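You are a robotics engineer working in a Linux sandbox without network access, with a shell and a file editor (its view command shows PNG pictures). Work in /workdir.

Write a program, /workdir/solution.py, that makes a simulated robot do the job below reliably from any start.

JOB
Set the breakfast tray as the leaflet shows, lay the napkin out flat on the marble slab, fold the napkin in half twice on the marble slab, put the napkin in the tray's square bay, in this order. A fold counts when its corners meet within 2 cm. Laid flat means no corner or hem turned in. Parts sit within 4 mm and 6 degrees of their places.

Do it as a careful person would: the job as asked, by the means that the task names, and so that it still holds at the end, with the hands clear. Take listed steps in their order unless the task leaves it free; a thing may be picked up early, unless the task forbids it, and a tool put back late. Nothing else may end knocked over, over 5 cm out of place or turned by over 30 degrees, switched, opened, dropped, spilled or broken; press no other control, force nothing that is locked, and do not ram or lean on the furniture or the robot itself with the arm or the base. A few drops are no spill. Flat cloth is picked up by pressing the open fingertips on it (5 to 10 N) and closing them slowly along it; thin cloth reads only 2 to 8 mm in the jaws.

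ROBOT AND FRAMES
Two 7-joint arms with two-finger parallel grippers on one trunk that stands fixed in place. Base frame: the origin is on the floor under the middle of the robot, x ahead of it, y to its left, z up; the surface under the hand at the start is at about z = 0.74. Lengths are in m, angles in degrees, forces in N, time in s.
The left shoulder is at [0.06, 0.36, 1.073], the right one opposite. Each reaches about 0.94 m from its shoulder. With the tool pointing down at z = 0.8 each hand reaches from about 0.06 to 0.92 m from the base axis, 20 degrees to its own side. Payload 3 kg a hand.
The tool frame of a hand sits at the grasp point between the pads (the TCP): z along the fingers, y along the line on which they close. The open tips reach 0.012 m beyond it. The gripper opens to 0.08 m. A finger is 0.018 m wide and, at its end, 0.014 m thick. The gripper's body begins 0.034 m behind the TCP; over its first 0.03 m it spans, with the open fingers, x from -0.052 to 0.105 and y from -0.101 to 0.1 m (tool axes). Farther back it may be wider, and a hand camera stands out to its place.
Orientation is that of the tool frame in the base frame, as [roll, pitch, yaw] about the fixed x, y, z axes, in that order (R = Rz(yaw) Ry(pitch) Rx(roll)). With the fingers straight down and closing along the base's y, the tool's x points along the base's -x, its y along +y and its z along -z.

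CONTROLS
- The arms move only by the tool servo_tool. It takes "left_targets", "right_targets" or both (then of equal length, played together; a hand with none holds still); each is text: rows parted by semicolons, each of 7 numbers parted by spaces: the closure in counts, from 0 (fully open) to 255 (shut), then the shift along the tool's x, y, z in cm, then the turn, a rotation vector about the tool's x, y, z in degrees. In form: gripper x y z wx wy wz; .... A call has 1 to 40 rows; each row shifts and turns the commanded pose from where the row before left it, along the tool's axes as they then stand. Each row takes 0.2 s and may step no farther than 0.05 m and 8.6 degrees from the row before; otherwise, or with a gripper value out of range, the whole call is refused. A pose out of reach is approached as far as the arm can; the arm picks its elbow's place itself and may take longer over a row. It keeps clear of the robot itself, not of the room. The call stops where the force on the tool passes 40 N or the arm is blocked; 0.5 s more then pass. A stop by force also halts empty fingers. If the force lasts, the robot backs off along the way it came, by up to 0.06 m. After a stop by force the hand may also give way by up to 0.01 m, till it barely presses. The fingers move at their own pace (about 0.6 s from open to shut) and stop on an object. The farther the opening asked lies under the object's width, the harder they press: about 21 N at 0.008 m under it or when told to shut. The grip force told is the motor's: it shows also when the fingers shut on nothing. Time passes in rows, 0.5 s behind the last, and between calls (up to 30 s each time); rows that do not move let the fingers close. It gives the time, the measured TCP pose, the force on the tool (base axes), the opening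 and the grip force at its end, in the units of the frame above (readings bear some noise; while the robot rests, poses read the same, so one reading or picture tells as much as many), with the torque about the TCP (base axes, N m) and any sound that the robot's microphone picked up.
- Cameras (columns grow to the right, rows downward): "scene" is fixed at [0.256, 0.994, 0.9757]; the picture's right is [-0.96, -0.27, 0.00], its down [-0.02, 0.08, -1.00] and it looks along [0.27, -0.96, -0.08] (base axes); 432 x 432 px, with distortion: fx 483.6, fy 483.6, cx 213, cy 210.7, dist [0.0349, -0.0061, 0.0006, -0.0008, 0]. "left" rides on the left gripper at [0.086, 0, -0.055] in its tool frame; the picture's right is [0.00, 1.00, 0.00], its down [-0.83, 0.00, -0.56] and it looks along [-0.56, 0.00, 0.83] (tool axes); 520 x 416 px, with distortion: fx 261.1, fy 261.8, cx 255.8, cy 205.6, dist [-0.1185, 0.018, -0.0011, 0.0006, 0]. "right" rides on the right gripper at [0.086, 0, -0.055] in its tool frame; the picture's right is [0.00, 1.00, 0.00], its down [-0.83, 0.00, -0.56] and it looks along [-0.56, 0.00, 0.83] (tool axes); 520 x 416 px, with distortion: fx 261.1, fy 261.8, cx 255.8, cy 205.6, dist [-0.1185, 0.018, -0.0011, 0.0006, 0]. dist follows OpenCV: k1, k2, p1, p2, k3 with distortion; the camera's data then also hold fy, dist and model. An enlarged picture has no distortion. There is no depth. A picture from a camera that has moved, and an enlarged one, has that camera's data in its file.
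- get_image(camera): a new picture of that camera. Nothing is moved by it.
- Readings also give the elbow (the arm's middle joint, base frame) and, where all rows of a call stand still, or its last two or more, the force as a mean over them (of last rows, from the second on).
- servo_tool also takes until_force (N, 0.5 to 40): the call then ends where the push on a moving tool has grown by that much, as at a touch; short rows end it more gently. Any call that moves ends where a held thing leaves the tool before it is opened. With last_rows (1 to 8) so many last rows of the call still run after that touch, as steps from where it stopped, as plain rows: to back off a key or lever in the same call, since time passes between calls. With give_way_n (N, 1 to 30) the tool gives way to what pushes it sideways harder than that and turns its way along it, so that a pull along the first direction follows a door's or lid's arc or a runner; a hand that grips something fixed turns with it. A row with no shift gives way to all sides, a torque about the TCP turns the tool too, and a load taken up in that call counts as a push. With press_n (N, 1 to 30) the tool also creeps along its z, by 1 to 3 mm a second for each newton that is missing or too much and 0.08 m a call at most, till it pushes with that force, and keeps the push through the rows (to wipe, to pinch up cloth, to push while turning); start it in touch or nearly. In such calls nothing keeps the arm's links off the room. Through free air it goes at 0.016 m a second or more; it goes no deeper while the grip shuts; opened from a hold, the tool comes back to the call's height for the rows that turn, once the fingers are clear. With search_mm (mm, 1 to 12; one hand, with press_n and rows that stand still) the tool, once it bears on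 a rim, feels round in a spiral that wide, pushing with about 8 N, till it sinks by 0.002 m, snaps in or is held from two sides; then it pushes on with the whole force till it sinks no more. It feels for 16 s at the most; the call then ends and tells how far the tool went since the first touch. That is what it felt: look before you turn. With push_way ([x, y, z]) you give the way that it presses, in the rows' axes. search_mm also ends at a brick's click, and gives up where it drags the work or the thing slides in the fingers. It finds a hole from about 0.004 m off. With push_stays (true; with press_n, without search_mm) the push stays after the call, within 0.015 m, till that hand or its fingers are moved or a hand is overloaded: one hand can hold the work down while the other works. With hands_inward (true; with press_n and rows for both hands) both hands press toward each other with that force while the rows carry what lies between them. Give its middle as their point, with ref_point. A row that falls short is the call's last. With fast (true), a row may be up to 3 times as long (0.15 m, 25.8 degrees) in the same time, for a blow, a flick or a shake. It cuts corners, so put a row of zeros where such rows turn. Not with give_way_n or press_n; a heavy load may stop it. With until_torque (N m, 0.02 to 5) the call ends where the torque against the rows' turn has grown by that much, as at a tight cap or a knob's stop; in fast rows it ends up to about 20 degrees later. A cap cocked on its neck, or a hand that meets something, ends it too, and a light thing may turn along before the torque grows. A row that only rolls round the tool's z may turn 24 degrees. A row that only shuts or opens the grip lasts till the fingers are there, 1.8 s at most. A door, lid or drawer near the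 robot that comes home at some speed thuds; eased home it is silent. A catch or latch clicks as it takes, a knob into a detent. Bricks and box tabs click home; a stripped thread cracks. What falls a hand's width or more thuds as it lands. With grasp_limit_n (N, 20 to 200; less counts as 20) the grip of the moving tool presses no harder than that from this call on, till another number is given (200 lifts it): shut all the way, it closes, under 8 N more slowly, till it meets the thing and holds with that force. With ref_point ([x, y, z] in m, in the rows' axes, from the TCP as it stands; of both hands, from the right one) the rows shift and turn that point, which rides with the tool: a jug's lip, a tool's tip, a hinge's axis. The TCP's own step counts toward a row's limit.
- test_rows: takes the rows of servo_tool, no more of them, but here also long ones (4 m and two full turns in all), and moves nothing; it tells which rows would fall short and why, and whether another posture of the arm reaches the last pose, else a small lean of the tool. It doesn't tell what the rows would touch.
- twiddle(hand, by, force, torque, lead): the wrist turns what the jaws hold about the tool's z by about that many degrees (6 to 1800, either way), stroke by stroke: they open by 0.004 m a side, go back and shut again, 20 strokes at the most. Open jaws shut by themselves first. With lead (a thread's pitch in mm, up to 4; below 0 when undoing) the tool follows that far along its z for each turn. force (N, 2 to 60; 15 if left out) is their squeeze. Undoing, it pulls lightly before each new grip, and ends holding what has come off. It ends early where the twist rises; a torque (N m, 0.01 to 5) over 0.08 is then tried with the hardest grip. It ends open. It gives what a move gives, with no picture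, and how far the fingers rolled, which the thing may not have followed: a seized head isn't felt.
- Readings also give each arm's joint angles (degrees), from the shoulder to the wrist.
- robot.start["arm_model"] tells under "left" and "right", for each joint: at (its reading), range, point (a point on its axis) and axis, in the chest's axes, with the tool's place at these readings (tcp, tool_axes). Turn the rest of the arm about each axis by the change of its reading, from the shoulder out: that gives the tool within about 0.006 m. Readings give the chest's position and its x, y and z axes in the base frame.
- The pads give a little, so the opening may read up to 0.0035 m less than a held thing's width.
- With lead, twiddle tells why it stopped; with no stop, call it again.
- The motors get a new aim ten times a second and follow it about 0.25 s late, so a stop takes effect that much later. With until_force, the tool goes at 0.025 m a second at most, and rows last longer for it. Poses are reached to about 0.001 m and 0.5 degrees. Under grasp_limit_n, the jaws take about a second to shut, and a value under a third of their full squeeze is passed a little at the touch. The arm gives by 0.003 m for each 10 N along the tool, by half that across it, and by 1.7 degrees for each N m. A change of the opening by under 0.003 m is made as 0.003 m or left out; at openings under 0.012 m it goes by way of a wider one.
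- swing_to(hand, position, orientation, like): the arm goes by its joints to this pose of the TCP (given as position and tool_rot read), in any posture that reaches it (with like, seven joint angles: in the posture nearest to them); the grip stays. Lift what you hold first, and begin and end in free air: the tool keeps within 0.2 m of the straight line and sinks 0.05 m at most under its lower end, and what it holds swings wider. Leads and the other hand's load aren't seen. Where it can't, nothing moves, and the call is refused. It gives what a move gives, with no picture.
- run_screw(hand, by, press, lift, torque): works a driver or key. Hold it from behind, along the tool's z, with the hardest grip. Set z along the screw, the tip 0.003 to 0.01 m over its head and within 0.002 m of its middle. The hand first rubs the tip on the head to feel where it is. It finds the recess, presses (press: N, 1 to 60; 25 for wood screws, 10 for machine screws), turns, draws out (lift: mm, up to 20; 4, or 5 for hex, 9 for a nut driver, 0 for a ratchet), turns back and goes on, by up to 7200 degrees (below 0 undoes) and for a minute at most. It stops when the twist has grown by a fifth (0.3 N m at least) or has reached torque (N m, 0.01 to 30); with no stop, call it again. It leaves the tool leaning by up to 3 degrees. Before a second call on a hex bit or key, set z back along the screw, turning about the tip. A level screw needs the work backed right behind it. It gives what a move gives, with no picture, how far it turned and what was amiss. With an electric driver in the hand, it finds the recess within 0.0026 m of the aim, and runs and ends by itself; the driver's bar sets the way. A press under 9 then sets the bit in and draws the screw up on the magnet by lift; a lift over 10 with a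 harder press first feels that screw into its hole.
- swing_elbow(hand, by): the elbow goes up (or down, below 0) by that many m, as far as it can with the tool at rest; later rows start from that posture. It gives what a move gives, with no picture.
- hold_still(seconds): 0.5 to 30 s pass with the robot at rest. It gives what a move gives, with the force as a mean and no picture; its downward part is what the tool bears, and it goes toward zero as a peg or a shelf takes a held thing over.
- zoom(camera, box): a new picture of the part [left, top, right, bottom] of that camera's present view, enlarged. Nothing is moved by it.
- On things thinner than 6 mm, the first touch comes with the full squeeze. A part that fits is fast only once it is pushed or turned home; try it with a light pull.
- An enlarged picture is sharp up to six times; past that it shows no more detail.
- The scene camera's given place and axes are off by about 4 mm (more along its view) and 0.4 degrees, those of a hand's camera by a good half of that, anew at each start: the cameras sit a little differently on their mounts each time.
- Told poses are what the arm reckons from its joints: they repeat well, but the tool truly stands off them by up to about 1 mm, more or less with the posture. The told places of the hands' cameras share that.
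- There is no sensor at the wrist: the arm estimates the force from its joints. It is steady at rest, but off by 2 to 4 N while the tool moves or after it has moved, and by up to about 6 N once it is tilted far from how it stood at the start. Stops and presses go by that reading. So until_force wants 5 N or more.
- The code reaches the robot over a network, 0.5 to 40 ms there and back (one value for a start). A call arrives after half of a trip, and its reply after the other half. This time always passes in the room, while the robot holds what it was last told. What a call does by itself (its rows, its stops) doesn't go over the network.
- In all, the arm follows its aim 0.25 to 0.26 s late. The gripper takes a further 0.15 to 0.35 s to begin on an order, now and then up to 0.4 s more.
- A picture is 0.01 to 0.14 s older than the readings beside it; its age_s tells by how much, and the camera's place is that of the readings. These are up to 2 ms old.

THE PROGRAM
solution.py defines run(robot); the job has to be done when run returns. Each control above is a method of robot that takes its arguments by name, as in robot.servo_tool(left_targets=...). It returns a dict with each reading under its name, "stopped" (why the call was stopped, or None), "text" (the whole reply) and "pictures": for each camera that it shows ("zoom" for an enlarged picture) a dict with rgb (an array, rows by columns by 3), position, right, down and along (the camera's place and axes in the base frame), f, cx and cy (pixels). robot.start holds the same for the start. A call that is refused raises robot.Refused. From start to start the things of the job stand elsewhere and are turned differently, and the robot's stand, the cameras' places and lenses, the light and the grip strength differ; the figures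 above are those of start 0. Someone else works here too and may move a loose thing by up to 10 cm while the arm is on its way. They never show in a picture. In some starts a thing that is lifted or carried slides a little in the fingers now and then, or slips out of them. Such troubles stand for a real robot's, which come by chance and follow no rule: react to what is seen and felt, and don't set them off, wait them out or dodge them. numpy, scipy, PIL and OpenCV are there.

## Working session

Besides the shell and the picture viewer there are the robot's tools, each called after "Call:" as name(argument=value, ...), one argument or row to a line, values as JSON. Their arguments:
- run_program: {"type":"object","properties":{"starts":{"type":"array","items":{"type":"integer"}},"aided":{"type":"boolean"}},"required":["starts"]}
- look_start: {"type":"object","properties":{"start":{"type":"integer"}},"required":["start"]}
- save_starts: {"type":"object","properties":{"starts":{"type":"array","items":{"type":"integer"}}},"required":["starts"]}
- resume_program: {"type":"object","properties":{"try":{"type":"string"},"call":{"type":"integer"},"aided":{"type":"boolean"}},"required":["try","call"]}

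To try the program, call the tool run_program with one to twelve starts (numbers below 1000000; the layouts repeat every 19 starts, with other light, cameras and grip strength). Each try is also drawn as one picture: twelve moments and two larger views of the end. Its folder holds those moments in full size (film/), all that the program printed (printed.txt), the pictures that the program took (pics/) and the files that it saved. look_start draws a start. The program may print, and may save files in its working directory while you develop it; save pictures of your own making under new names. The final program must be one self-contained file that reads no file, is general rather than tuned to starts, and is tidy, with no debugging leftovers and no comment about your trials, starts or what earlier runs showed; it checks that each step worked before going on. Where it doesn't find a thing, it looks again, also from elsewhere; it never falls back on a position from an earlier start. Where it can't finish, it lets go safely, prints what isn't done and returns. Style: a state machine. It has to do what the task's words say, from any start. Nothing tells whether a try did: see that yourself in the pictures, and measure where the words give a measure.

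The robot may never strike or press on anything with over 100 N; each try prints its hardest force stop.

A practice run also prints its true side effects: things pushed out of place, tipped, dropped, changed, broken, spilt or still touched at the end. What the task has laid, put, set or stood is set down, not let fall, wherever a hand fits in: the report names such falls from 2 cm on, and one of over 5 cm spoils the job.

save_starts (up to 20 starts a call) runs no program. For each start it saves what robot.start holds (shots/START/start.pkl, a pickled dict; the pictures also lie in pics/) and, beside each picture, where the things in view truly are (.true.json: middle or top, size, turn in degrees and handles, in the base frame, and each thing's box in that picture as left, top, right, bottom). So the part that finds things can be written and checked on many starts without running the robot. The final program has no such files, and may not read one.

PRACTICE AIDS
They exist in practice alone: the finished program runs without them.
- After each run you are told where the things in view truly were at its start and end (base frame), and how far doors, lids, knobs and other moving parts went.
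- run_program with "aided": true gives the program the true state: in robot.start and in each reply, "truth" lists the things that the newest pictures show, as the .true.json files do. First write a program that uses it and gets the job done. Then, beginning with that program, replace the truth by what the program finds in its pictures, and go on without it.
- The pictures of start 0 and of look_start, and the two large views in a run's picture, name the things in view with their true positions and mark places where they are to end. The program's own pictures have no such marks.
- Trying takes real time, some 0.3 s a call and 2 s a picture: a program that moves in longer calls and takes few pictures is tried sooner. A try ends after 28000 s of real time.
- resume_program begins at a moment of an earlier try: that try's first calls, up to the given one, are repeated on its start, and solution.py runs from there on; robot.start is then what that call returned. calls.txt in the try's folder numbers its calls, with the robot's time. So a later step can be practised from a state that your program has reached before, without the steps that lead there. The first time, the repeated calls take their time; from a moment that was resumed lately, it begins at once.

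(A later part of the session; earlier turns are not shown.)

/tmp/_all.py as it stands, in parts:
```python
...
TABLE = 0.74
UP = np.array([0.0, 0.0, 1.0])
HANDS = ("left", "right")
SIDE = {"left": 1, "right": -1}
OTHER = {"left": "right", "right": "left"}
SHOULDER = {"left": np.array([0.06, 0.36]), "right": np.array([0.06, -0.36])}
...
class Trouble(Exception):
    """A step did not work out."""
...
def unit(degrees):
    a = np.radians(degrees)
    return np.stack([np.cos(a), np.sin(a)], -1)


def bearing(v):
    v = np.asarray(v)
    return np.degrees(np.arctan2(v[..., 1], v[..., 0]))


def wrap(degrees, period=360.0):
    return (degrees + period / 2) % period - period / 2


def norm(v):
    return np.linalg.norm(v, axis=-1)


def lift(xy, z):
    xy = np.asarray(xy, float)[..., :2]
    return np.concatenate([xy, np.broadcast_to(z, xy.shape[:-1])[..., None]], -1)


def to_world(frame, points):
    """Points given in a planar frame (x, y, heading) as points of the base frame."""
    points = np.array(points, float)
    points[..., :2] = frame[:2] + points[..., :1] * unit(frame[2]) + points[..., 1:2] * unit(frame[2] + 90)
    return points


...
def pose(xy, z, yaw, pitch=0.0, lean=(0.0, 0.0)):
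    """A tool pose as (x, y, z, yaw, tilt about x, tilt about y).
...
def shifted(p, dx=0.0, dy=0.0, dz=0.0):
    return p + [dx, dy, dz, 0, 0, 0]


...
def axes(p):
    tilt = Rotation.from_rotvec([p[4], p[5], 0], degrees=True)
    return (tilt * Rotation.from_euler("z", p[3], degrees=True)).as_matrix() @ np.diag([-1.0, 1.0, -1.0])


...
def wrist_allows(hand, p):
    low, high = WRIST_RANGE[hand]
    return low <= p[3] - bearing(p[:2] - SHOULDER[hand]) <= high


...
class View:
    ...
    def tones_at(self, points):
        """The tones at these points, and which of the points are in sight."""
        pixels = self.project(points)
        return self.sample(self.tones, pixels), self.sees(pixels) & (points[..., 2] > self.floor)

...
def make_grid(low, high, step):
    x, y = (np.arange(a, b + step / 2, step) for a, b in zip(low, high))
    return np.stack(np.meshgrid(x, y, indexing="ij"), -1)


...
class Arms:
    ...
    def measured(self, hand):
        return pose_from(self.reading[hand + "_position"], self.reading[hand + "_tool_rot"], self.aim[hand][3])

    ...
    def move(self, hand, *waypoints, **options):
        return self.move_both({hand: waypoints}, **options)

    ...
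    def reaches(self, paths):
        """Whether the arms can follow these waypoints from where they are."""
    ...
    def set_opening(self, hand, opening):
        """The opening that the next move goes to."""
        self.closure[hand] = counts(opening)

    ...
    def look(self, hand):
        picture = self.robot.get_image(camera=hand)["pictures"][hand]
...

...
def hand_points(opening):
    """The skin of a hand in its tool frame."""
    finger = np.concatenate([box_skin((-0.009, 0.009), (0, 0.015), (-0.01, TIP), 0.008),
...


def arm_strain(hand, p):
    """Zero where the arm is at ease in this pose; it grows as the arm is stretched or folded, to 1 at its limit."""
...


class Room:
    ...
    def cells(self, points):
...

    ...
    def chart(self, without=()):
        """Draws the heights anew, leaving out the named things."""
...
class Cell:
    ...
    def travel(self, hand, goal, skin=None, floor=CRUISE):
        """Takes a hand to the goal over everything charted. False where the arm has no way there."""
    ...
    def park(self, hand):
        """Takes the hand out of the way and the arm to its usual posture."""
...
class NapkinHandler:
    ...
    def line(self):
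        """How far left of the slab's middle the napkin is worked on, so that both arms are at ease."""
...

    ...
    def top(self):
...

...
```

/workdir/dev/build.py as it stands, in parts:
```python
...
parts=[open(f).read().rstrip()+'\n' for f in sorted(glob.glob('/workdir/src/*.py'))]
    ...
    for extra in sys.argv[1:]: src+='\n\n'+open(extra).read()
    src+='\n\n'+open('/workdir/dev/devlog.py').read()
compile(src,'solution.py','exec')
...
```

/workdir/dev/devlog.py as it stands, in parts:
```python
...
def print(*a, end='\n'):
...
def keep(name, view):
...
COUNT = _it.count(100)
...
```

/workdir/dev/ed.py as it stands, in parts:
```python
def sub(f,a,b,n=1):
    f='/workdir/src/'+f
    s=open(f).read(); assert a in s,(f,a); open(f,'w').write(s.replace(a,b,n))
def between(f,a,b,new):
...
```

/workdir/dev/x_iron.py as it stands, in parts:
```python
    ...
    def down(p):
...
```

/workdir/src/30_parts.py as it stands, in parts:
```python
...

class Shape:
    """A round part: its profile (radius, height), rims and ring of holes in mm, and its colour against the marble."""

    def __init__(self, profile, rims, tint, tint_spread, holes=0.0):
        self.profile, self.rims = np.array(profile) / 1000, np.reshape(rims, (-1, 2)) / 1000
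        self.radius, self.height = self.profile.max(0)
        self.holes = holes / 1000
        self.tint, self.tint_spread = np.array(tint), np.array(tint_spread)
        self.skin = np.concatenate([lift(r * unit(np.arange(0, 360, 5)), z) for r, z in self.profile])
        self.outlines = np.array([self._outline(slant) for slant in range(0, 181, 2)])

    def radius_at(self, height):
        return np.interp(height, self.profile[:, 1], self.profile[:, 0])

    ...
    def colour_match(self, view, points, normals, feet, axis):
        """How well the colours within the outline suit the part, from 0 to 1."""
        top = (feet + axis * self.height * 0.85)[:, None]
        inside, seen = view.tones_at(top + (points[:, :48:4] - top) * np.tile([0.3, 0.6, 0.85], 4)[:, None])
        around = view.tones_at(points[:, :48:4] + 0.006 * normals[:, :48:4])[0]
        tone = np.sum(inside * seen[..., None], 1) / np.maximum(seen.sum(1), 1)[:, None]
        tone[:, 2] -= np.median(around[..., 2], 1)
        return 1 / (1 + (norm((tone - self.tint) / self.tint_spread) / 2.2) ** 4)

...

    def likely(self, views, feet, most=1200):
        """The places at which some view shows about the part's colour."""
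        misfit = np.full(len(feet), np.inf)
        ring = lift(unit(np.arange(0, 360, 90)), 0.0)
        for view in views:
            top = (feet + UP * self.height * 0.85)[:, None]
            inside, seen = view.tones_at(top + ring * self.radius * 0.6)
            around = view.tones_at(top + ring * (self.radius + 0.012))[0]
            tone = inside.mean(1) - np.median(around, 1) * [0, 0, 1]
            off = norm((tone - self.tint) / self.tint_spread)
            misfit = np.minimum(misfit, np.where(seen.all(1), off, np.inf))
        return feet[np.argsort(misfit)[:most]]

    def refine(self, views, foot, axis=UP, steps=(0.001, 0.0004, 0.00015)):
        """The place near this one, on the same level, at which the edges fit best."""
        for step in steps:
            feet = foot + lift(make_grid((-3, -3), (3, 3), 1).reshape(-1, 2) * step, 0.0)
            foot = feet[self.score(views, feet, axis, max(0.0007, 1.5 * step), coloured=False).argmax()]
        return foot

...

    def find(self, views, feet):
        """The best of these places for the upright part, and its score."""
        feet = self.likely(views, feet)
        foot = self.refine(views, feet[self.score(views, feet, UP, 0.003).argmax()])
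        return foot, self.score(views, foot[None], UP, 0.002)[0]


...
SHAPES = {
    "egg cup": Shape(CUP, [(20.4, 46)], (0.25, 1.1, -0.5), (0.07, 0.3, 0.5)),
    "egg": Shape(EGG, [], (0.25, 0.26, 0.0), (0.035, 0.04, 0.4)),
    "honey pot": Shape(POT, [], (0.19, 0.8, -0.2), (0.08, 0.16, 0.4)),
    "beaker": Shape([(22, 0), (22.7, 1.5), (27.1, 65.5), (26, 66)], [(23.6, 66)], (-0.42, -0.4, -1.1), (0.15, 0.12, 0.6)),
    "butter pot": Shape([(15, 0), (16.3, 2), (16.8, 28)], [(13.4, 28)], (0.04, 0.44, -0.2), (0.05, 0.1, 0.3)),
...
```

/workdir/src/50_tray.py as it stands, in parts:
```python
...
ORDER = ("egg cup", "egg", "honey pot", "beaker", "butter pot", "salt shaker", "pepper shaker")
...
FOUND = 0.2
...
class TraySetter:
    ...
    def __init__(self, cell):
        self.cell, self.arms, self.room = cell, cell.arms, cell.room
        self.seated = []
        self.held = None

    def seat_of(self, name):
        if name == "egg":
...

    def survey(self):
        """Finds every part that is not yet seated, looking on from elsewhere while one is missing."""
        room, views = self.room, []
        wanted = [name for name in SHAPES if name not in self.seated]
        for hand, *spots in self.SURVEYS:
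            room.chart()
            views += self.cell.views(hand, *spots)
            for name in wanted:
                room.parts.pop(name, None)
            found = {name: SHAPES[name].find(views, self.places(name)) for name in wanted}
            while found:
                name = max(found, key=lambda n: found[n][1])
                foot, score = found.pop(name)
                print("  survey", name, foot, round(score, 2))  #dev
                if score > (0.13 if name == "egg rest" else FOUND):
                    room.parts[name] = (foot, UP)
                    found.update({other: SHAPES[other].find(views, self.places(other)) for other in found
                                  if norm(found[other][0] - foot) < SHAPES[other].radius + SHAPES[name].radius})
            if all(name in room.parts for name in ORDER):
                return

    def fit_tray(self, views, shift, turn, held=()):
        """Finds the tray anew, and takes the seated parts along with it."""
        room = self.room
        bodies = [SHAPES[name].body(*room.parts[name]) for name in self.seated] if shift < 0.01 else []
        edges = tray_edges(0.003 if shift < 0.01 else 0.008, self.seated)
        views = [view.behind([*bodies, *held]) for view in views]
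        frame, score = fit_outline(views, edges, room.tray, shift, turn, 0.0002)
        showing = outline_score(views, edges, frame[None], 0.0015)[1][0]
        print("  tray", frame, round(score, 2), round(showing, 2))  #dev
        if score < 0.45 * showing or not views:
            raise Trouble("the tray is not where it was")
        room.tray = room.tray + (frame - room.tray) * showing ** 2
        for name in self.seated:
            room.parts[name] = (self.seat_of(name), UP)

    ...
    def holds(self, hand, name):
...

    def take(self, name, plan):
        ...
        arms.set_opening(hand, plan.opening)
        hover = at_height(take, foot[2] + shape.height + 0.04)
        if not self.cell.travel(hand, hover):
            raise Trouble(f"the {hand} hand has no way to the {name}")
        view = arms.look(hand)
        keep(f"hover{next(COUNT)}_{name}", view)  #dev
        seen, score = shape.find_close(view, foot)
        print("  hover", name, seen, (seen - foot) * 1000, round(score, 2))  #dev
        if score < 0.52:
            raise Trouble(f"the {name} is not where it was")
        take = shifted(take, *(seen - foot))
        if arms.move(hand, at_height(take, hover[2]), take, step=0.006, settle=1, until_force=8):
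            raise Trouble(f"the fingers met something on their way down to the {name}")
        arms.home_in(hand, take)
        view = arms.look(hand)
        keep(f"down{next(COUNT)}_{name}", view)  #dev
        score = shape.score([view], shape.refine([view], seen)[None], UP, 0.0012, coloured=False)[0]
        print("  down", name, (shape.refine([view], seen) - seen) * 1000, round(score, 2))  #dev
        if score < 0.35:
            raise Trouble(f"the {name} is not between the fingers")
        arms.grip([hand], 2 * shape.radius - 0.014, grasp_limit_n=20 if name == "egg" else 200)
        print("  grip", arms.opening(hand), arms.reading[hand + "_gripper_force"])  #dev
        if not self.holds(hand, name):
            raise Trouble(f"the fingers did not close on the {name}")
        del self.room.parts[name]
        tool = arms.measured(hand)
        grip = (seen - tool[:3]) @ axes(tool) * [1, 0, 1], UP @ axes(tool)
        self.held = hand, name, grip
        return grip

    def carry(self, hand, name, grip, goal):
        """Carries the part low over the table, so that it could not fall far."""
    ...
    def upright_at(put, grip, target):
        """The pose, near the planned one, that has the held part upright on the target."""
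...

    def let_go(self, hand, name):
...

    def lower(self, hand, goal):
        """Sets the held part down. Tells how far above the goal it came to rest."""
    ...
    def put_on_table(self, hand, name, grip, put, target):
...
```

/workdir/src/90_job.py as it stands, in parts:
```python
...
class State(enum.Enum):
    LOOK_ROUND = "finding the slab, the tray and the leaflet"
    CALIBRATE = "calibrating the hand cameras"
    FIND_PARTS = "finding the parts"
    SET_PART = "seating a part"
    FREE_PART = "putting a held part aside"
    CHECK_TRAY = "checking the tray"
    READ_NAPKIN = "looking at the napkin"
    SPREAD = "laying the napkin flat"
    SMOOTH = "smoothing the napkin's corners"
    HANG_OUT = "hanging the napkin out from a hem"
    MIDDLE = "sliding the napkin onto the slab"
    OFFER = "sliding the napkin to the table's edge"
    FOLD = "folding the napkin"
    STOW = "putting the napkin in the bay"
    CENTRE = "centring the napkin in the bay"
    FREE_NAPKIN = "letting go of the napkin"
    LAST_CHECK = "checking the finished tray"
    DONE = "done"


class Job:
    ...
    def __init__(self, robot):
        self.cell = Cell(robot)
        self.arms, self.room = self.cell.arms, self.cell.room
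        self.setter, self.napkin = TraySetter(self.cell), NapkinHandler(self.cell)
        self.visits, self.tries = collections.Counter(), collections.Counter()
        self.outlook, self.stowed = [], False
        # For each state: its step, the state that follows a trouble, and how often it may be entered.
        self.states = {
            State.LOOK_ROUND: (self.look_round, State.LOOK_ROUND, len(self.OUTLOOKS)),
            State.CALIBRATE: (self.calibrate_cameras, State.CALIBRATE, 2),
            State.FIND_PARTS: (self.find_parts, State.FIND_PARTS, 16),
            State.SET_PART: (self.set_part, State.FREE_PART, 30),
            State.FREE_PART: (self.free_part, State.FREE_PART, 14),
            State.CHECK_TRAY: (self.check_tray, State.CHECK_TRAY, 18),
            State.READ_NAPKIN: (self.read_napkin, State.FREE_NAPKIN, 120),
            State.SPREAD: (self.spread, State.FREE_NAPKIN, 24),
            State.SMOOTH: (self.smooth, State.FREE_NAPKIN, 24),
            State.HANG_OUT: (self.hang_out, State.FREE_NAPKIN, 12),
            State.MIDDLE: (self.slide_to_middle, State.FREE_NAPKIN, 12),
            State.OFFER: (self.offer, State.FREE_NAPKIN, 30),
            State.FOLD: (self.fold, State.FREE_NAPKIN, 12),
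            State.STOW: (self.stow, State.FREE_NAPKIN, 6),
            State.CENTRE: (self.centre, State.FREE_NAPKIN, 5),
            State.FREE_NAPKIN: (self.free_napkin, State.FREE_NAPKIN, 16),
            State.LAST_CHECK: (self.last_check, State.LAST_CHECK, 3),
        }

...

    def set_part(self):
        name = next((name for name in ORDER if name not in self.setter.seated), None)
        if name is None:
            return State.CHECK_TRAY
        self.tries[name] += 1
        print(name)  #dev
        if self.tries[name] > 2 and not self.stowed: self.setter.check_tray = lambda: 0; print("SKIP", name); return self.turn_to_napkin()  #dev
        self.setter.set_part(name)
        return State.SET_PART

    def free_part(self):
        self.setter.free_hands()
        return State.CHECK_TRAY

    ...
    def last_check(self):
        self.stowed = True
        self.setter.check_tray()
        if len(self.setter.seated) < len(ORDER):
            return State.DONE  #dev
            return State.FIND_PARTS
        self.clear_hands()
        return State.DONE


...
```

```bash
cd /workdir; cat > /tmp/e3.py <<'E'
import sys; sys.path.insert(0,'/workdir/dev')
from ed import *
f='30_parts.py'
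sub(f,'''colour against the marble."""

    def __init__(self, profile''','''colour against the marble."""

    CORE = 0.85

    def __init__(self, profile''')
sub(f,'top = (feet + axis * self.height * 0.85)[:, None]\n        inside, seen = view.tones_at(top + (points[:, :48:4] - top)','core = (feet + axis * self.height * self.CORE)[:, None]\n        inside, seen = view.tones_at(core + (points[:, :48:4] - core)')
between(f,'''    def likely(self, views''','''    def refine(self''','''    def likely(self, views, places, rise, most):
        """The places over which some view shows about the part's colour, at that height."""
        misfit = np.full(len(places), np.inf)
        ring, core = lift(unit(np.arange(0, 360, 90)), 0.0), (places + UP * rise)[:, None]
        for view in views:
            inside, seen = view.tones_at(core + ring * self.radius * 0.6)
            around = view.tones_at(core + ring * (self.radius + 0.012))[0]
            tone = inside.mean(1) - np.median(around, 1) * [0, 0, 1]
            off = norm((tone - self.tint) / self.tint_spread)
            misfit = np.minimum(misfit, np.where(seen.all(1), off, np.inf))
        return places[np.argsort(misfit)[:most]]

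''')
between(f,'''    def find(self, views, feet):''','''CUP = [''','''    def find(self, views, places):
        """The foot and axis of the upright part at the best of these places, and its score."""
        feet = self.likely(views, places, self.height * self.CORE, 1200)
        foot = self.refine(views, feet[self.score(views, feet, UP, 0.003).argmax()])
        return Find(foot, UP, self.score(views, foot[None], UP, 0.002)[0])


class Fallen(Shape):
    """The same part on its side, where its flank may show another colour.

    A lie is the place of its middle, the heading from its foot to its top, and the slope of that line.
    """

    CORE = 0.5

    def __init__(self, shape, *flank):
        vars(self).update(vars(shape))
        self.tint, self.tint_spread = np.array(flank or (shape.tint, 1.3 * shape.tint_spread))

    def foot_and_axis(self, lies):
        level, rise = np.moveaxis(unit(lies[..., 4]), -1, 0)
        axis = lift(level[..., None] * unit(lies[..., 3]), rise)
        return lies[..., :3] - axis * self.height / 2, axis

    def settle(self, views, lie, spread):
        """The lie, about that far from the given one at the most, in which the edges fit best."""
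        chance = np.random.default_rng(0)
        for step in np.geomspace(spread, 0.0004, 9):
            lies = lie + chance.normal(size=(300, 5)) * step * [1, 1, 1, 2500, 1500]
            lies[:, 2] = np.maximum(lies[:, 2], TABLE + self.radius_at(self.height / 2) - 0.002)
            scores = self.score(views, *self.foot_and_axis(lies), max(0.001, 0.8 * step), coloured=False)
            lie = lies[np.argsort(0.001 * np.abs(lies[:, 4]) - scores)[:12]].mean(0)
        return lie

    def find(self, views, places):
        """The foot and axis of the lying part at the best of these places, or on the cloth over it, and its score."""
        places = np.concatenate([places, places[::2] + 0.016 * UP])
        middles = self.likely(views, places, self.radius, 400) + UP * self.radius
        lies = np.array([[*middle, heading, 0] for middle in middles for heading in range(0, 360, 20)])
        lie = self.settle(views, lies[self.score(views, *self.foot_and_axis(lies), 0.003).argmax()], 0.003)
        foot, axis = self.foot_and_axis(lie)
        return Find(foot, axis, self.score(views, foot[None], axis, 0.002)[0])

    def find_near(self, views, foot, axis):
        """How close views show the part that was found to lie so; it may be the other way round."""
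        finds = []
        for way in (axis, -axis):
            lie = np.array([*(foot + axis * self.height / 2), bearing(way), np.degrees(np.arcsin(way[2]))])
            place = self.foot_and_axis(self.settle(views, lie, 0.005))
            finds.append(Find(*place, self.score(views, place[0][None], place[1], 0.0012, coloured=False)[0]))
        print("  lying", *[(f.foot, f.axis, round(f.score, 3)) for f in finds])  #dev
        return max(finds, key=lambda find: find.score)


''')
sub(f,'''class Shape:''','''Find = collections.namedtuple("Find", "foot axis score")


class Shape:''')
open('/workdir/src/'+f,'a').write('''FLANKS = {"honey pot": ((0.2, 0.45, -0.1), (0.1, 0.25, 0.4)), "butter pot": ((-0.25, 0.3, -0.8), (0.15, 0.2, 0.4))}
FALLEN = {name: Fallen(shape, *FLANKS.get(name, ())) for name, shape in SHAPES.items() if name != "egg rest"}
''')
f='50_tray.py'
between(f,'''    def survey(self):''','''    def fit_tray(self''','''    def survey(self):
        """Finds every part that is not yet seated, looking on from elsewhere while one is missing or in doubt.

        Those that have not shown upright by then are looked for lying down.
        """
        room, views = self.room, []
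        wanted = [name for name in SHAPES if name not in self.seated]
        for hand, *spots in self.SURVEYS:
            room.chart()
            views += self.cell.views(hand, *spots)
            for name in wanted:
                room.parts.pop(name, None)
            found = {name: SHAPES[name].find(views, self.places(name)) for name in wanted}
            scores = {}
            while found:
                name = max(found, key=lambda n: found[n].score)
                foot, _, scores[name] = found.pop(name)
                print("  survey", name, foot, round(scores[name], 2))  #dev
                if scores[name] > (0.13 if name == "egg rest" else FOUND):
                    room.parts[name] = (foot, UP)
                    found.update({other: SHAPES[other].find(views, self.places(other)) for other in found
                                  if norm(found[other].foot - foot) < SHAPES[other].radius + SHAPES[name].radius})
            doubtful = [name for name in ORDER if name in wanted and (name not in room.parts or name in self.doubted)]
            if not doubtful:
                return
        n = next(COUNT); [keep(f"sv{n}_{i}", view) for i, view in enumerate(views)]  #dev
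        for name in doubtful:
            foot, axis, score = FALLEN[name].find(views, self.places(name))
            print("  fallen", n, name, foot, axis, round(score, 2))  #dev
            if score > max(scores[name], 0.15):
                room.parts[name] = (foot, axis)
        self.doubted.clear()

''')
sub(f,'''        self.held = None

    def seat_of''','''        self.doubted = set()
        self.held = None

    def seat_of''')
sub(f,'''        if score < 0.52:
            raise Trouble(f"the {name} is not where it was")''','''        if score < 0.52:
            self.doubted.add(name)
            raise Trouble(f"the {name} is not where it was")''')
sub(f,'''        arms.grip([hand], 2 * shape.radius - 0.014, grasp_limit_n=20 if name == "egg" else 200)
        print("  grip", arms.opening(hand), arms.reading[hand + "_gripper_force"])  #dev
        if not self.holds(hand, name):
            raise Trouble(f"the fingers did not close on the {name}")
        del self.room.parts[name]
        tool = arms.measured(hand)
        grip = (seen - tool[:3]) @ axes(tool) * [1, 0, 1], UP @ axes(tool)
        self.held = hand, name, grip
        return grip
''','''        return self.close_on(hand, name, seen, UP)

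    @staticmethod
    def grip_at(p, foot, axis):
        """The foot and axis of a part in the frame of a tool that has closed on it at this pose."""
        return (foot - p[:3]) @ axes(p) * [1, 0, 1], axis @ axes(p)

    def close_on(self, hand, name, foot, axis):
        arms = self.arms
        arms.grip([hand], 2 * SHAPES[name].radius - 0.014, grasp_limit_n=20 if name == "egg" else 200)
        print("  grip", arms.opening(hand), arms.reading[hand + "_gripper_force"])  #dev
        if not self.holds(hand, name):
            raise Trouble(f"the fingers did not close on the {name}")
        del self.room.parts[name]
        self.held = hand, name, self.grip_at(arms.measured(hand), foot, axis)
        return self.held[2]
''')
open('/workdir/src/55_fallen.py','w').write('''# ---------------------------------------------------------------- standing up what has fallen over

FLANK_GRIP = {"egg cup": 0.039, "egg": 0.026, "honey pot": 0.035, "beaker": 0.05, "butter pot": 0.022,
              "salt shaker": 0.042, "pepper shaker": 0.042}


class Righter:
    """Stands a fallen part up: the hand takes it leaning one way and sets it down leaning the other.

    Where there is no room or reach for that, the part is first laid down at a better place.
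    """

    def __init__(self, setter):
        self.setter, self.cell, self.arms, self.room = setter, setter.cell, setter.arms, setter.room

    def hands_for(self, place):
        return sorted(HANDS, key=lambda hand: abs(norm(place[:2] - SHOULDER[hand]) - 0.45))

    def inspect(self, name):
        """Finds how the part lies from close views of its flank and of both ends."""
        foot, axis = self.room.parts[name]
        middle, views = foot + axis * SHAPES[name].height / 2, []
        hand = self.hands_for(middle)[0]
        easy = bearing(middle[:2] - SHOULDER[hand]) - 45 * SIDE[hand]
        self.room.chart()
        for yaw in sorted(easy + wrap(bearing(axis) + np.arange(0, 360, 90) - easy)):
            view = self.cell.view(hand, middle, 0.22, yaw, 35)
            views += [view] if view else []
        n = next(COUNT); [keep(f"ly{n}_{name}_{i}", view) for i, view in enumerate(views)]  #dev
        foot, axis, score = FALLEN[name].find_near(views, foot, axis)
        truth(self.arms.robot, name)  #dev
        if score < 0.4:
            raise Trouble(f"the {name} does not lie where it seemed to")
        self.room.parts[name] = (foot, axis)

    def worth(self, hand, p, skin):
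        """How much room and ease the hand has at this pose, or None where it has none."""
        strain = arm_strain(hand, p)
        clearance = self.room.clearance(p, skin) if wrist_allows(hand, p) and strain < 1 else 0
        return np.log(clearance / 0.022) / 2 - 1.2 * strain if clearance else None

    def ranked(self, hand, poses, opening):
        skin = hand_points(opening)
        rated = [(self.worth(hand, p, skin), p) for p in poses]
        return [p for _, p in sorted((item for item in rated if item[0] is not None), key=lambda item: -item[0])]

    @staticmethod
    def flank_pose(name, foot, axis, yaw, pitch):
        p = pose(foot, 0, yaw, pitch)
        p[:3] = foot + axis * FLANK_GRIP[name] - 0.005 * axes(p)[:, 2]
        return p

    def free_spots(self, hand, name):
        """Places on the bare table within easy reach of the hand, those with the most room first."""
        room = self.room
        spots = to_world(room.slab, make_grid((-0.17, -0.18), (0.2, 0.4), 0.04)).reshape(-1, 2)
        free = ndimage.distance_transform_edt(room.relief[0.003] <= TABLE + 0.001)[room.cells(spots)] * room.CELL
        cost = 3 * np.maximum(0.11 - free, 0) + np.abs(norm(spots - SHOULDER[hand]) - 0.52)
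        return [lift(spots[i], TABLE) for i in np.argsort(cost) if free[i] > SHAPES[name].radius + 0.02][:8]

    def plans(self, hand, name, foot, axis, upright):
        """The pairs of poses with which the hand can take the part and put it down, upright or lying well."""
        room, opening = self.room, 2 * SHAPES[name].radius + 0.014
        room.chart(without=[name, "napkin"])
        stances = ((0, 55), (0, 50), (0, 45), (180, -25), (180, -20)) if upright else itertools.product((0, 180), (0, 20, -20, 40))
        takes = self.ranked(hand, [self.flank_pose(name, foot, axis, bearing(axis) + turn + lap, pitch)
                                   for turn, pitch in stances for lap in (0, -360, 360)], opening)
        room.chart(without=[name])
        spots = self.free_spots(hand, name)
        for take in takes:
            grip = self.setter.grip_at(take, foot, axis)
            if upright:
                puts = [self.setter.upright_at(pose(spot, 0, yaw), grip, spot) for spot in spots for yaw in range(-210, 211, 30)]
            else:
                puts = self.ranked_lies(hand, name, grip, spots)
            for put in self.ranked(hand, puts, opening)[:4]:
                yield take, put

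    def ranked_lies(self, hand, name, grip, spots):
        """The poses that lay the held part level where the hand will have room to lean over its top."""
        skin, radius, poses = hand_points(2 * SHAPES[name].radius + 0.014), SHAPES[name].radius, []
        for spot, turn in itertools.product(spots, (150, 120, 90)):
            heading = bearing(spot[:2] - SHOULDER[hand]) - SIDE[hand] * turn
            axis = lift(unit(heading), 0)
            foot = spot + UP * radius - axis * FLANK_GRIP[name]
            if self.worth(hand, self.flank_pose(name, foot, axis, heading, 45), skin) is not None:
                back = grip[1][0] > 0
                p = pose(spot, 0, heading + 180 * back * SIDE[hand], np.degrees(np.arctan(grip[1][2] / grip[1][0])))
                poses.append(shifted(p, *(foot - p[:3] - axes(p) @ grip[0])))
        return poses

    def plan(self, name):
        foot, axis = self.room.parts[name]
        for upright, hand in itertools.product((True, False), self.hands_for(foot)):
            for take, put in list(itertools.islice(self.plans(hand, name, foot, axis, upright), 16)):
                self.cell.park(OTHER[hand])
                path = [shifted(take, dz=0.1), take, shifted(take, dz=0.06), shifted(put, dz=0.06), put]
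                if self.arms.reaches({hand: path}):
                    print("  righting", hand, upright, take, put)  #dev
                    return hand, take, put, upright
        raise Trouble(f"no hand can get at the fallen {name}")

    def right(self, name):
        """Stands the part up, or lays it where that can be done."""
        arms, setter = self.arms, self.setter
        self.inspect(name)
        hand, take, put, upright = self.plan(name)
        self.room.chart()
        arms.set_opening(hand, 2 * SHAPES[name].radius + 0.014)
        if not self.cell.travel(hand, shifted(take, dz=SHAPES[name].radius + 0.03)):
            raise Trouble(f"the {hand} hand has no way to the {name}")
        if arms.move(hand, take, step=0.006, settle=1, until_force=8) and arms.aim[hand][2] > take[2] + 0.005:
            raise Trouble(f"the fingers met something on their way down to the {name}")
        keep(f"flank{next(COUNT)}_{name}", arms.look(hand))  #dev
        grip = setter.close_on(hand, name, *self.room.parts[name])
        foot, axis = put[:3] + axes(put) @ grip[0], axes(put) @ grip[1]
        if upright:
            setter.put_on_table(hand, name, grip, put, lift(foot, TABLE))
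        else:
            setter.carry(hand, name, grip, shifted(put, dz=0.012))
            setter.lower(hand, put)
            setter.let_go(hand, name)
            self.room.parts[name] = (foot, axis)
        truth(arms.robot, name)  #dev
''')
f='90_job.py'
sub(f,'''    FREE_PART = "putting''','''    RIGHT_PART = "standing a fallen part up"
    FREE_PART = "putting''')
sub(f,'''        self.visits, self.tries =''','''        self.righter = Righter(self.setter)
        self.visits, self.tries =''')
sub(f,'''            State.FREE_PART: (''','''            State.RIGHT_PART: (self.right_part, State.FREE_PART, 16),
            State.FREE_PART: (''')
between(f,'''    def set_part(self):''','''    def free_part(self):''','''    def next_part(self):
        return next((name for name in ORDER if name not in self.setter.seated), None)

    def set_part(self):
        name = self.next_part()
        if name is None:
            return State.CHECK_TRAY
        if name in self.room.parts and self.room.parts[name][1][2] < 0.8:
            return State.RIGHT_PART
        print(name)  #dev
        self.setter.set_part(name)
        return State.SET_PART

    def right_part(self):
        self.righter.right(self.next_part())
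        return State.SET_PART

''')
sub(f,'''            return State.DONE  #dev
''','')
E
python3 /tmp/e3.py; cat >> dev/devlog.py <<'E'
NM={'blue coffee beaker':'beaker','small honey pot':'honey pot','yellow egg cup':'egg cup','boiled egg':'egg','salt shaker':'salt shaker','pepper shaker':'pepper shaker','green butter pot':'butter pot','wooden egg rest':'egg rest'}
def truth(robot, name):
    r = robot.get_image(camera='scene')
    for t in r.get('truth', []):
        if NM.get(t['name']) == name: print('  TRUTH', {k: v for k, v in t.items() if k != 'box'})
E
cat dev/build.py; python3 dev/build.py
```

```text
import glob,sys,re
parts=[open(f).read().rstrip()+'\n' for f in sorted(glob.glob('/workdir/src/*.py'))]
src='\n\n'.join(parts)
if 'final' in sys.argv:
    src=''.join(l for l in src.splitlines(True) if not l.rstrip().endswith('#dev'))
else:
    for extra in sys.argv[1:]: src+='\n\n'+open(extra).read()
    src+='\n\n'+open('/workdir/dev/devlog.py').read()
compile(src,'solution.py','exec')
open('/workdir/solution.py','w').write(src)
print(len(src.splitlines()),'lines')
2571 lines
```

```bash
cd /workdir; cat dev/h.py dev/x_job.py dev/mkh.py; grep -n -E "^== " runs/054_start203/log.txt | sed -n 18,26p; awk '$2>494 && $2<512' runs/054_start203/calls.txt | tr '\n' ';'; echo; grep -n -E "^== FOLD|NAP (k1|end)" runs/054_start202/log.txt | cut -c1-60; head -8 runs/054_start203/log.txt | cut -c1-250
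```

```text
BASES = [{'name': '015_start5', 'slab': [0.6447, -0.062, 0.0], 'tray': [0.6367, -0.4055, 0.0], 'leaflet': [0.8147, -0.0407, -0.0096], 'left': [[0.0004, 0.0001, -0.0032, 0.002, 0.0022, 0.0043, -0.0004, -0.0004, 0.0], [0.1075, 0.095]], 'right': [[0.001, 0.0009, -0.0024, 0.0001, 0.0019, -0.0075, -0.0011, -0.0008, -0.0003], [0.0904, 0.1111]], 'cam': [-1.0323, -2.5075, 2.0927]}, {'name': '015_start6', 'slab': [0.6393, -0.0107, 0.3005], 'tray': [0.634, -0.3578, 0.6011], 'leaflet': [0.8322, 0.049, -0.0697], 'left': [[0.0002, -0.0018, -0.0056, -0.0007, -0.001, 0.003, -0.0002, 0.0006, 0.0002], [0.0896, 0.1131]], 'right': [[-0.002, 0.0021, 0.0028, -0.0064, 0.0036, 0.0028, -0.0002, 0.0012, -0.0002], [0.1704, 0.1563]], 'cam': [0.1967, 0.7942, 2.0574]}, {'name': '016_start14', 'slab': [0.5451, -0.0648, 0.0], 'tray': [0.5363, -0.408, 0.0], 'leaflet': [0.7175, 0.0196, 5.0152], 'left': [[0.0004, -0.0003, -0.0035, 0.0012, 0.0034, 0.0122, 0.0, 0.0007, 0.0002], [0.1252, 0.1542]], 'right': [[0.0015, 0.0002, -0.0014, 0.0001, 0.0036, -0.0068, 0.0, 0.0013, -0.0003], [0.1298, 0.1588]], 'cam': [0.1689, 0.9631, 1.2353]}, {'name': '015_start4', 'slab': [0.5468, 0.0888, 0.3005], 'tray': [0.5413, -0.2584, 0.3005], 'leaflet': [0.6927, 0.0952, -1.4449], 'left': [[0.001, 0.0003, -0.002, 0.0023, 0.0022, -0.0084, -0.0003, -0.0004, -0.0001], [0.1063, 0.1405]], 'right': [[0.0004, -0.0018, 0.0012, 0.0001, -0.0019, -0.001, -0.0007, -0.0004, -0.0003], [0.1014, 0.1329]], 'cam': [-0.0067, 1.087, 1.5154]}, {'name': '015_start12', 'slab': [0.6412, -0.0604, 0.3005], 'tray': [0.6334, -0.4024, 0.0], 'leaflet': [0.8163, -0.0551, -4.5944], 'left': [[0.0021, 0.0007, -0.0009, 0.0023, 0.0018, 0.0025, 0.0004, -0.0005, 0.0001], [0.1192, 0.1276]], 'right': [[0.001, 0.0017, -0.0029, -0.0043, 0.0027, -0.0033, 0.0006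, -0.0012, -0.0001], [0.1388, 0.1407]], 'cam': [0.0118, 0.71, 2.2512]}, {'name': '015_start13', 'slab': [0.5451, -0.0577, 0.0], 'tray': [0.538, -0.404, 0.3005], 'leaflet': [0.7167, -0.0489, 0.0], 'left': [[0.0008, -0.0016, 0.0031, -0.0012, -0.0003, -0.0011, -0.0003, -0.0003, -0.0], [0.1196, 0.1339]], 'right': [[-0.001, -0.0002, 0.0023, 0.002, -0.001, -0.005, -0.0011, -0.0004, -0.0002], [0.1362, 0.119]], 'cam': [-1.0906, -2.4385, 2.2146]}]
def harness(robot):
    if 'left_position' not in robot.start or 'left_joint angles' not in robot.start:
        robot.start = robot.hold_still(seconds=0.5)
    cell = Cell(robot); a, r = cell.arms, cell.room
    for h in HANDS:
        if a.reading[h + '_gripper_force'] > 5: a.closure[h] = 255
    _SC['p'] = p = robot.get_image(camera='scene')['pictures']['scene']
    e = min(BASES, key=lambda e: norm(np.subtract(e['cam'], p['position'])))
    r.slab, r.tray, r.leaflet = (np.array(e[k]) for k in ('slab', 'tray', 'leaflet')); _SC['S'] = r.slab
    for h in HANDS: a.correction[h], a.white[h] = map(np.array, e[h])
    for n, (x, y, _) in WELLS.items(): r.parts[n] = (lift(to_world(r.tray, [x, y]), TRAY_FLOOR), UP)
    r.chart(); print('BASE', e['name'], r.slab, r.leaflet)
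    return cell, NapkinHandler(cell)
def run(robot):
    cell, n = harness(robot); job = Job(robot); job.cell, job.arms, job.room, job.napkin = cell, cell.arms, cell.room, n
    job.setter = TraySetter(cell); job.setter.find_tray = lambda: 0
    job.smoothed = True; n.folds = globals().get('FOLDS'); n.heading = globals().get('HEADING', 0.0)
    state, k = State.READ_NAPKIN, 0
    while state not in (State.LAST_CHECK, State.FREE_NAPKIN) and k < globals().get('STEPS', 22):
        k += 1; step, after, _ = job.states[state]; job.visits[state] += 1
        print('==', state.name, job.arms.reading['clock']); before = state
        try:
            state = step(); watch(job, before)
        except Trouble as t:
            print('Trouble', t); state = after
        if state is State.SPREAD and not globals().get('MAY_SPREAD'): break
    print('END', state)
import re,glob,numpy as np
T=[]
for d in ['015_start5','015_start6','016_start14','015_start4','015_start12','015_start13']+[l.strip() for l in open('/workdir/dev/bases.txt')]:
    L=open(f'/workdir/runs/{d}/log.txt').read(); A=lambda s:[float(x) for x in s.split()]
    m=re.findall(r'\[(.*?)\]',re.search(r'^slab.*',L,re.M)[0]); e=dict(name=d,slab=A(m[0]),tray=A(m[1]),leaflet=A(m[2]))
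    for h in ('left','right'): e[h]=[A(x) for x in re.findall(r'\[(.*?)\]',re.search(f'^calib {h}.*',L,re.M)[0])]
    import json; e['cam']=json.load(open(f'/workdir/runs/{d}/pics/000_scene.json'))['position']
    T.append(e)
open('/workdir/dev/h.py','w').write('BASES = '+repr(T)+'''
def harness(robot):
    if 'left_position' not in robot.start or 'left_joint angles' not in robot.start:
        robot.start = robot.hold_still(seconds=0.5)
    cell = Cell(robot); a, r = cell.arms, cell.room
    for h in HANDS:
        if a.reading[h + '_gripper_force'] > 5: a.closure[h] = 255
    _SC['p'] = p = robot.get_image(camera='scene')['pictures']['scene']
    e = min(BASES, key=lambda e: norm(np.subtract(e['cam'], p['position'])))
    r.slab, r.tray, r.leaflet = (np.array(e[k]) for k in ('slab', 'tray', 'leaflet')); _SC['S'] = r.slab
    for h in HANDS: a.correction[h], a.white[h] = map(np.array, e[h])
    for n, (x, y, _) in WELLS.items(): r.parts[n] = (lift(to_world(r.tray, [x, y]), TRAY_FLOOR), UP)
    r.chart(); print('BASE', e['name'], r.slab, r.leaflet)
    return cell, NapkinHandler(cell)
''')
152:== READ_NAPKIN 496.0
157:== SMOOTH 509.0
165:== READ_NAPKIN 555.3
169:== SPREAD 567.9
188:== READ_NAPKIN 620.9
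191:== SMOOTH 631.8
197:== READ_NAPKIN 676.1
201:== SPREAD 689.1
221:== READ_NAPKIN 740.6
254 494.6 s servo_tool;255 496.0 s servo_tool;256 496.0 s zoom;257 496.1 s test_rows;258 502.4 s servo_tool;259 504.0 s swing_elbow;260 504.0 s test_rows;261 508.1 s servo_tool;262 509.0 s swing_elbow;263 509.0 s zoom;264 509.2 s test_rows;
158:== FOLD 517.1
175:NAP k1 [[0.689, 0.145, 0.749], [0.689, -0.168, 0.754], [
180:NAP end [[0.72, 0.148, 0.749], [0.715, -0.167, 0.753], [
211:== FOLD 611.8
228:NAP k1 [[0.602, 0.071, 0.823], [0.694, 0.065, 0.751], [0
233:NAP end [[0.677, 0.07, 0.761], [0.693, 0.066, 0.748], [0
== LOOK_ROUND 0.0
slab [ 0.5443 -0.0742  0.    ] 0.3558788308996831 [ 0.5415 -0.4118  0.3005] 0.49031155643805074 [ 0.7191 -0.0538  0.7934] 0.4529847457169236
== CALIBRATE 8.2
  elbow right [19.4, -9.7, 17.6, 143.8, -27.6, 31.9, -110.9] 18.7 -> [19.4, -9.7, 17.6, 143.8, -27.6, 31.9, -110.9] 19.6 [ 0.4 -0.6  0.2  0.   0.2  0.3]
calib right 4 [-0.0013  0.0001  0.0057  0.0022  0.0021  0.0037 -0.0009  0.0002 -0.0003] [0.1231 0.1395]
  elbow left [17.7, 17.8, 25.3, 115.5, -18.4, 54.8, -46.2] 41.8 -> [17.7, 17.8, 25.3, 115.5, -18.4, 54.8, -46.2] 42.6 [ 0.5  0.4  0.4  0.1 -0.1  0.1]
  elbow left [18.0, 7.3, 31.9, 123.4, -36.4, 43.6, -95.2] 46.7 -> [18.0, 7.3, 31.9, 123.4, -36.4, 43.6, -95.2] 47.5 [ 1.4 -0.3  0.2  0.3 -0.   0.2]
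calib left 4 [ 0.0017  0.0001 -0.003  -0.0035 -0.004  -0.0009 -0.0006  0.0001 -0.    ] [0.1362 0.1526]
```

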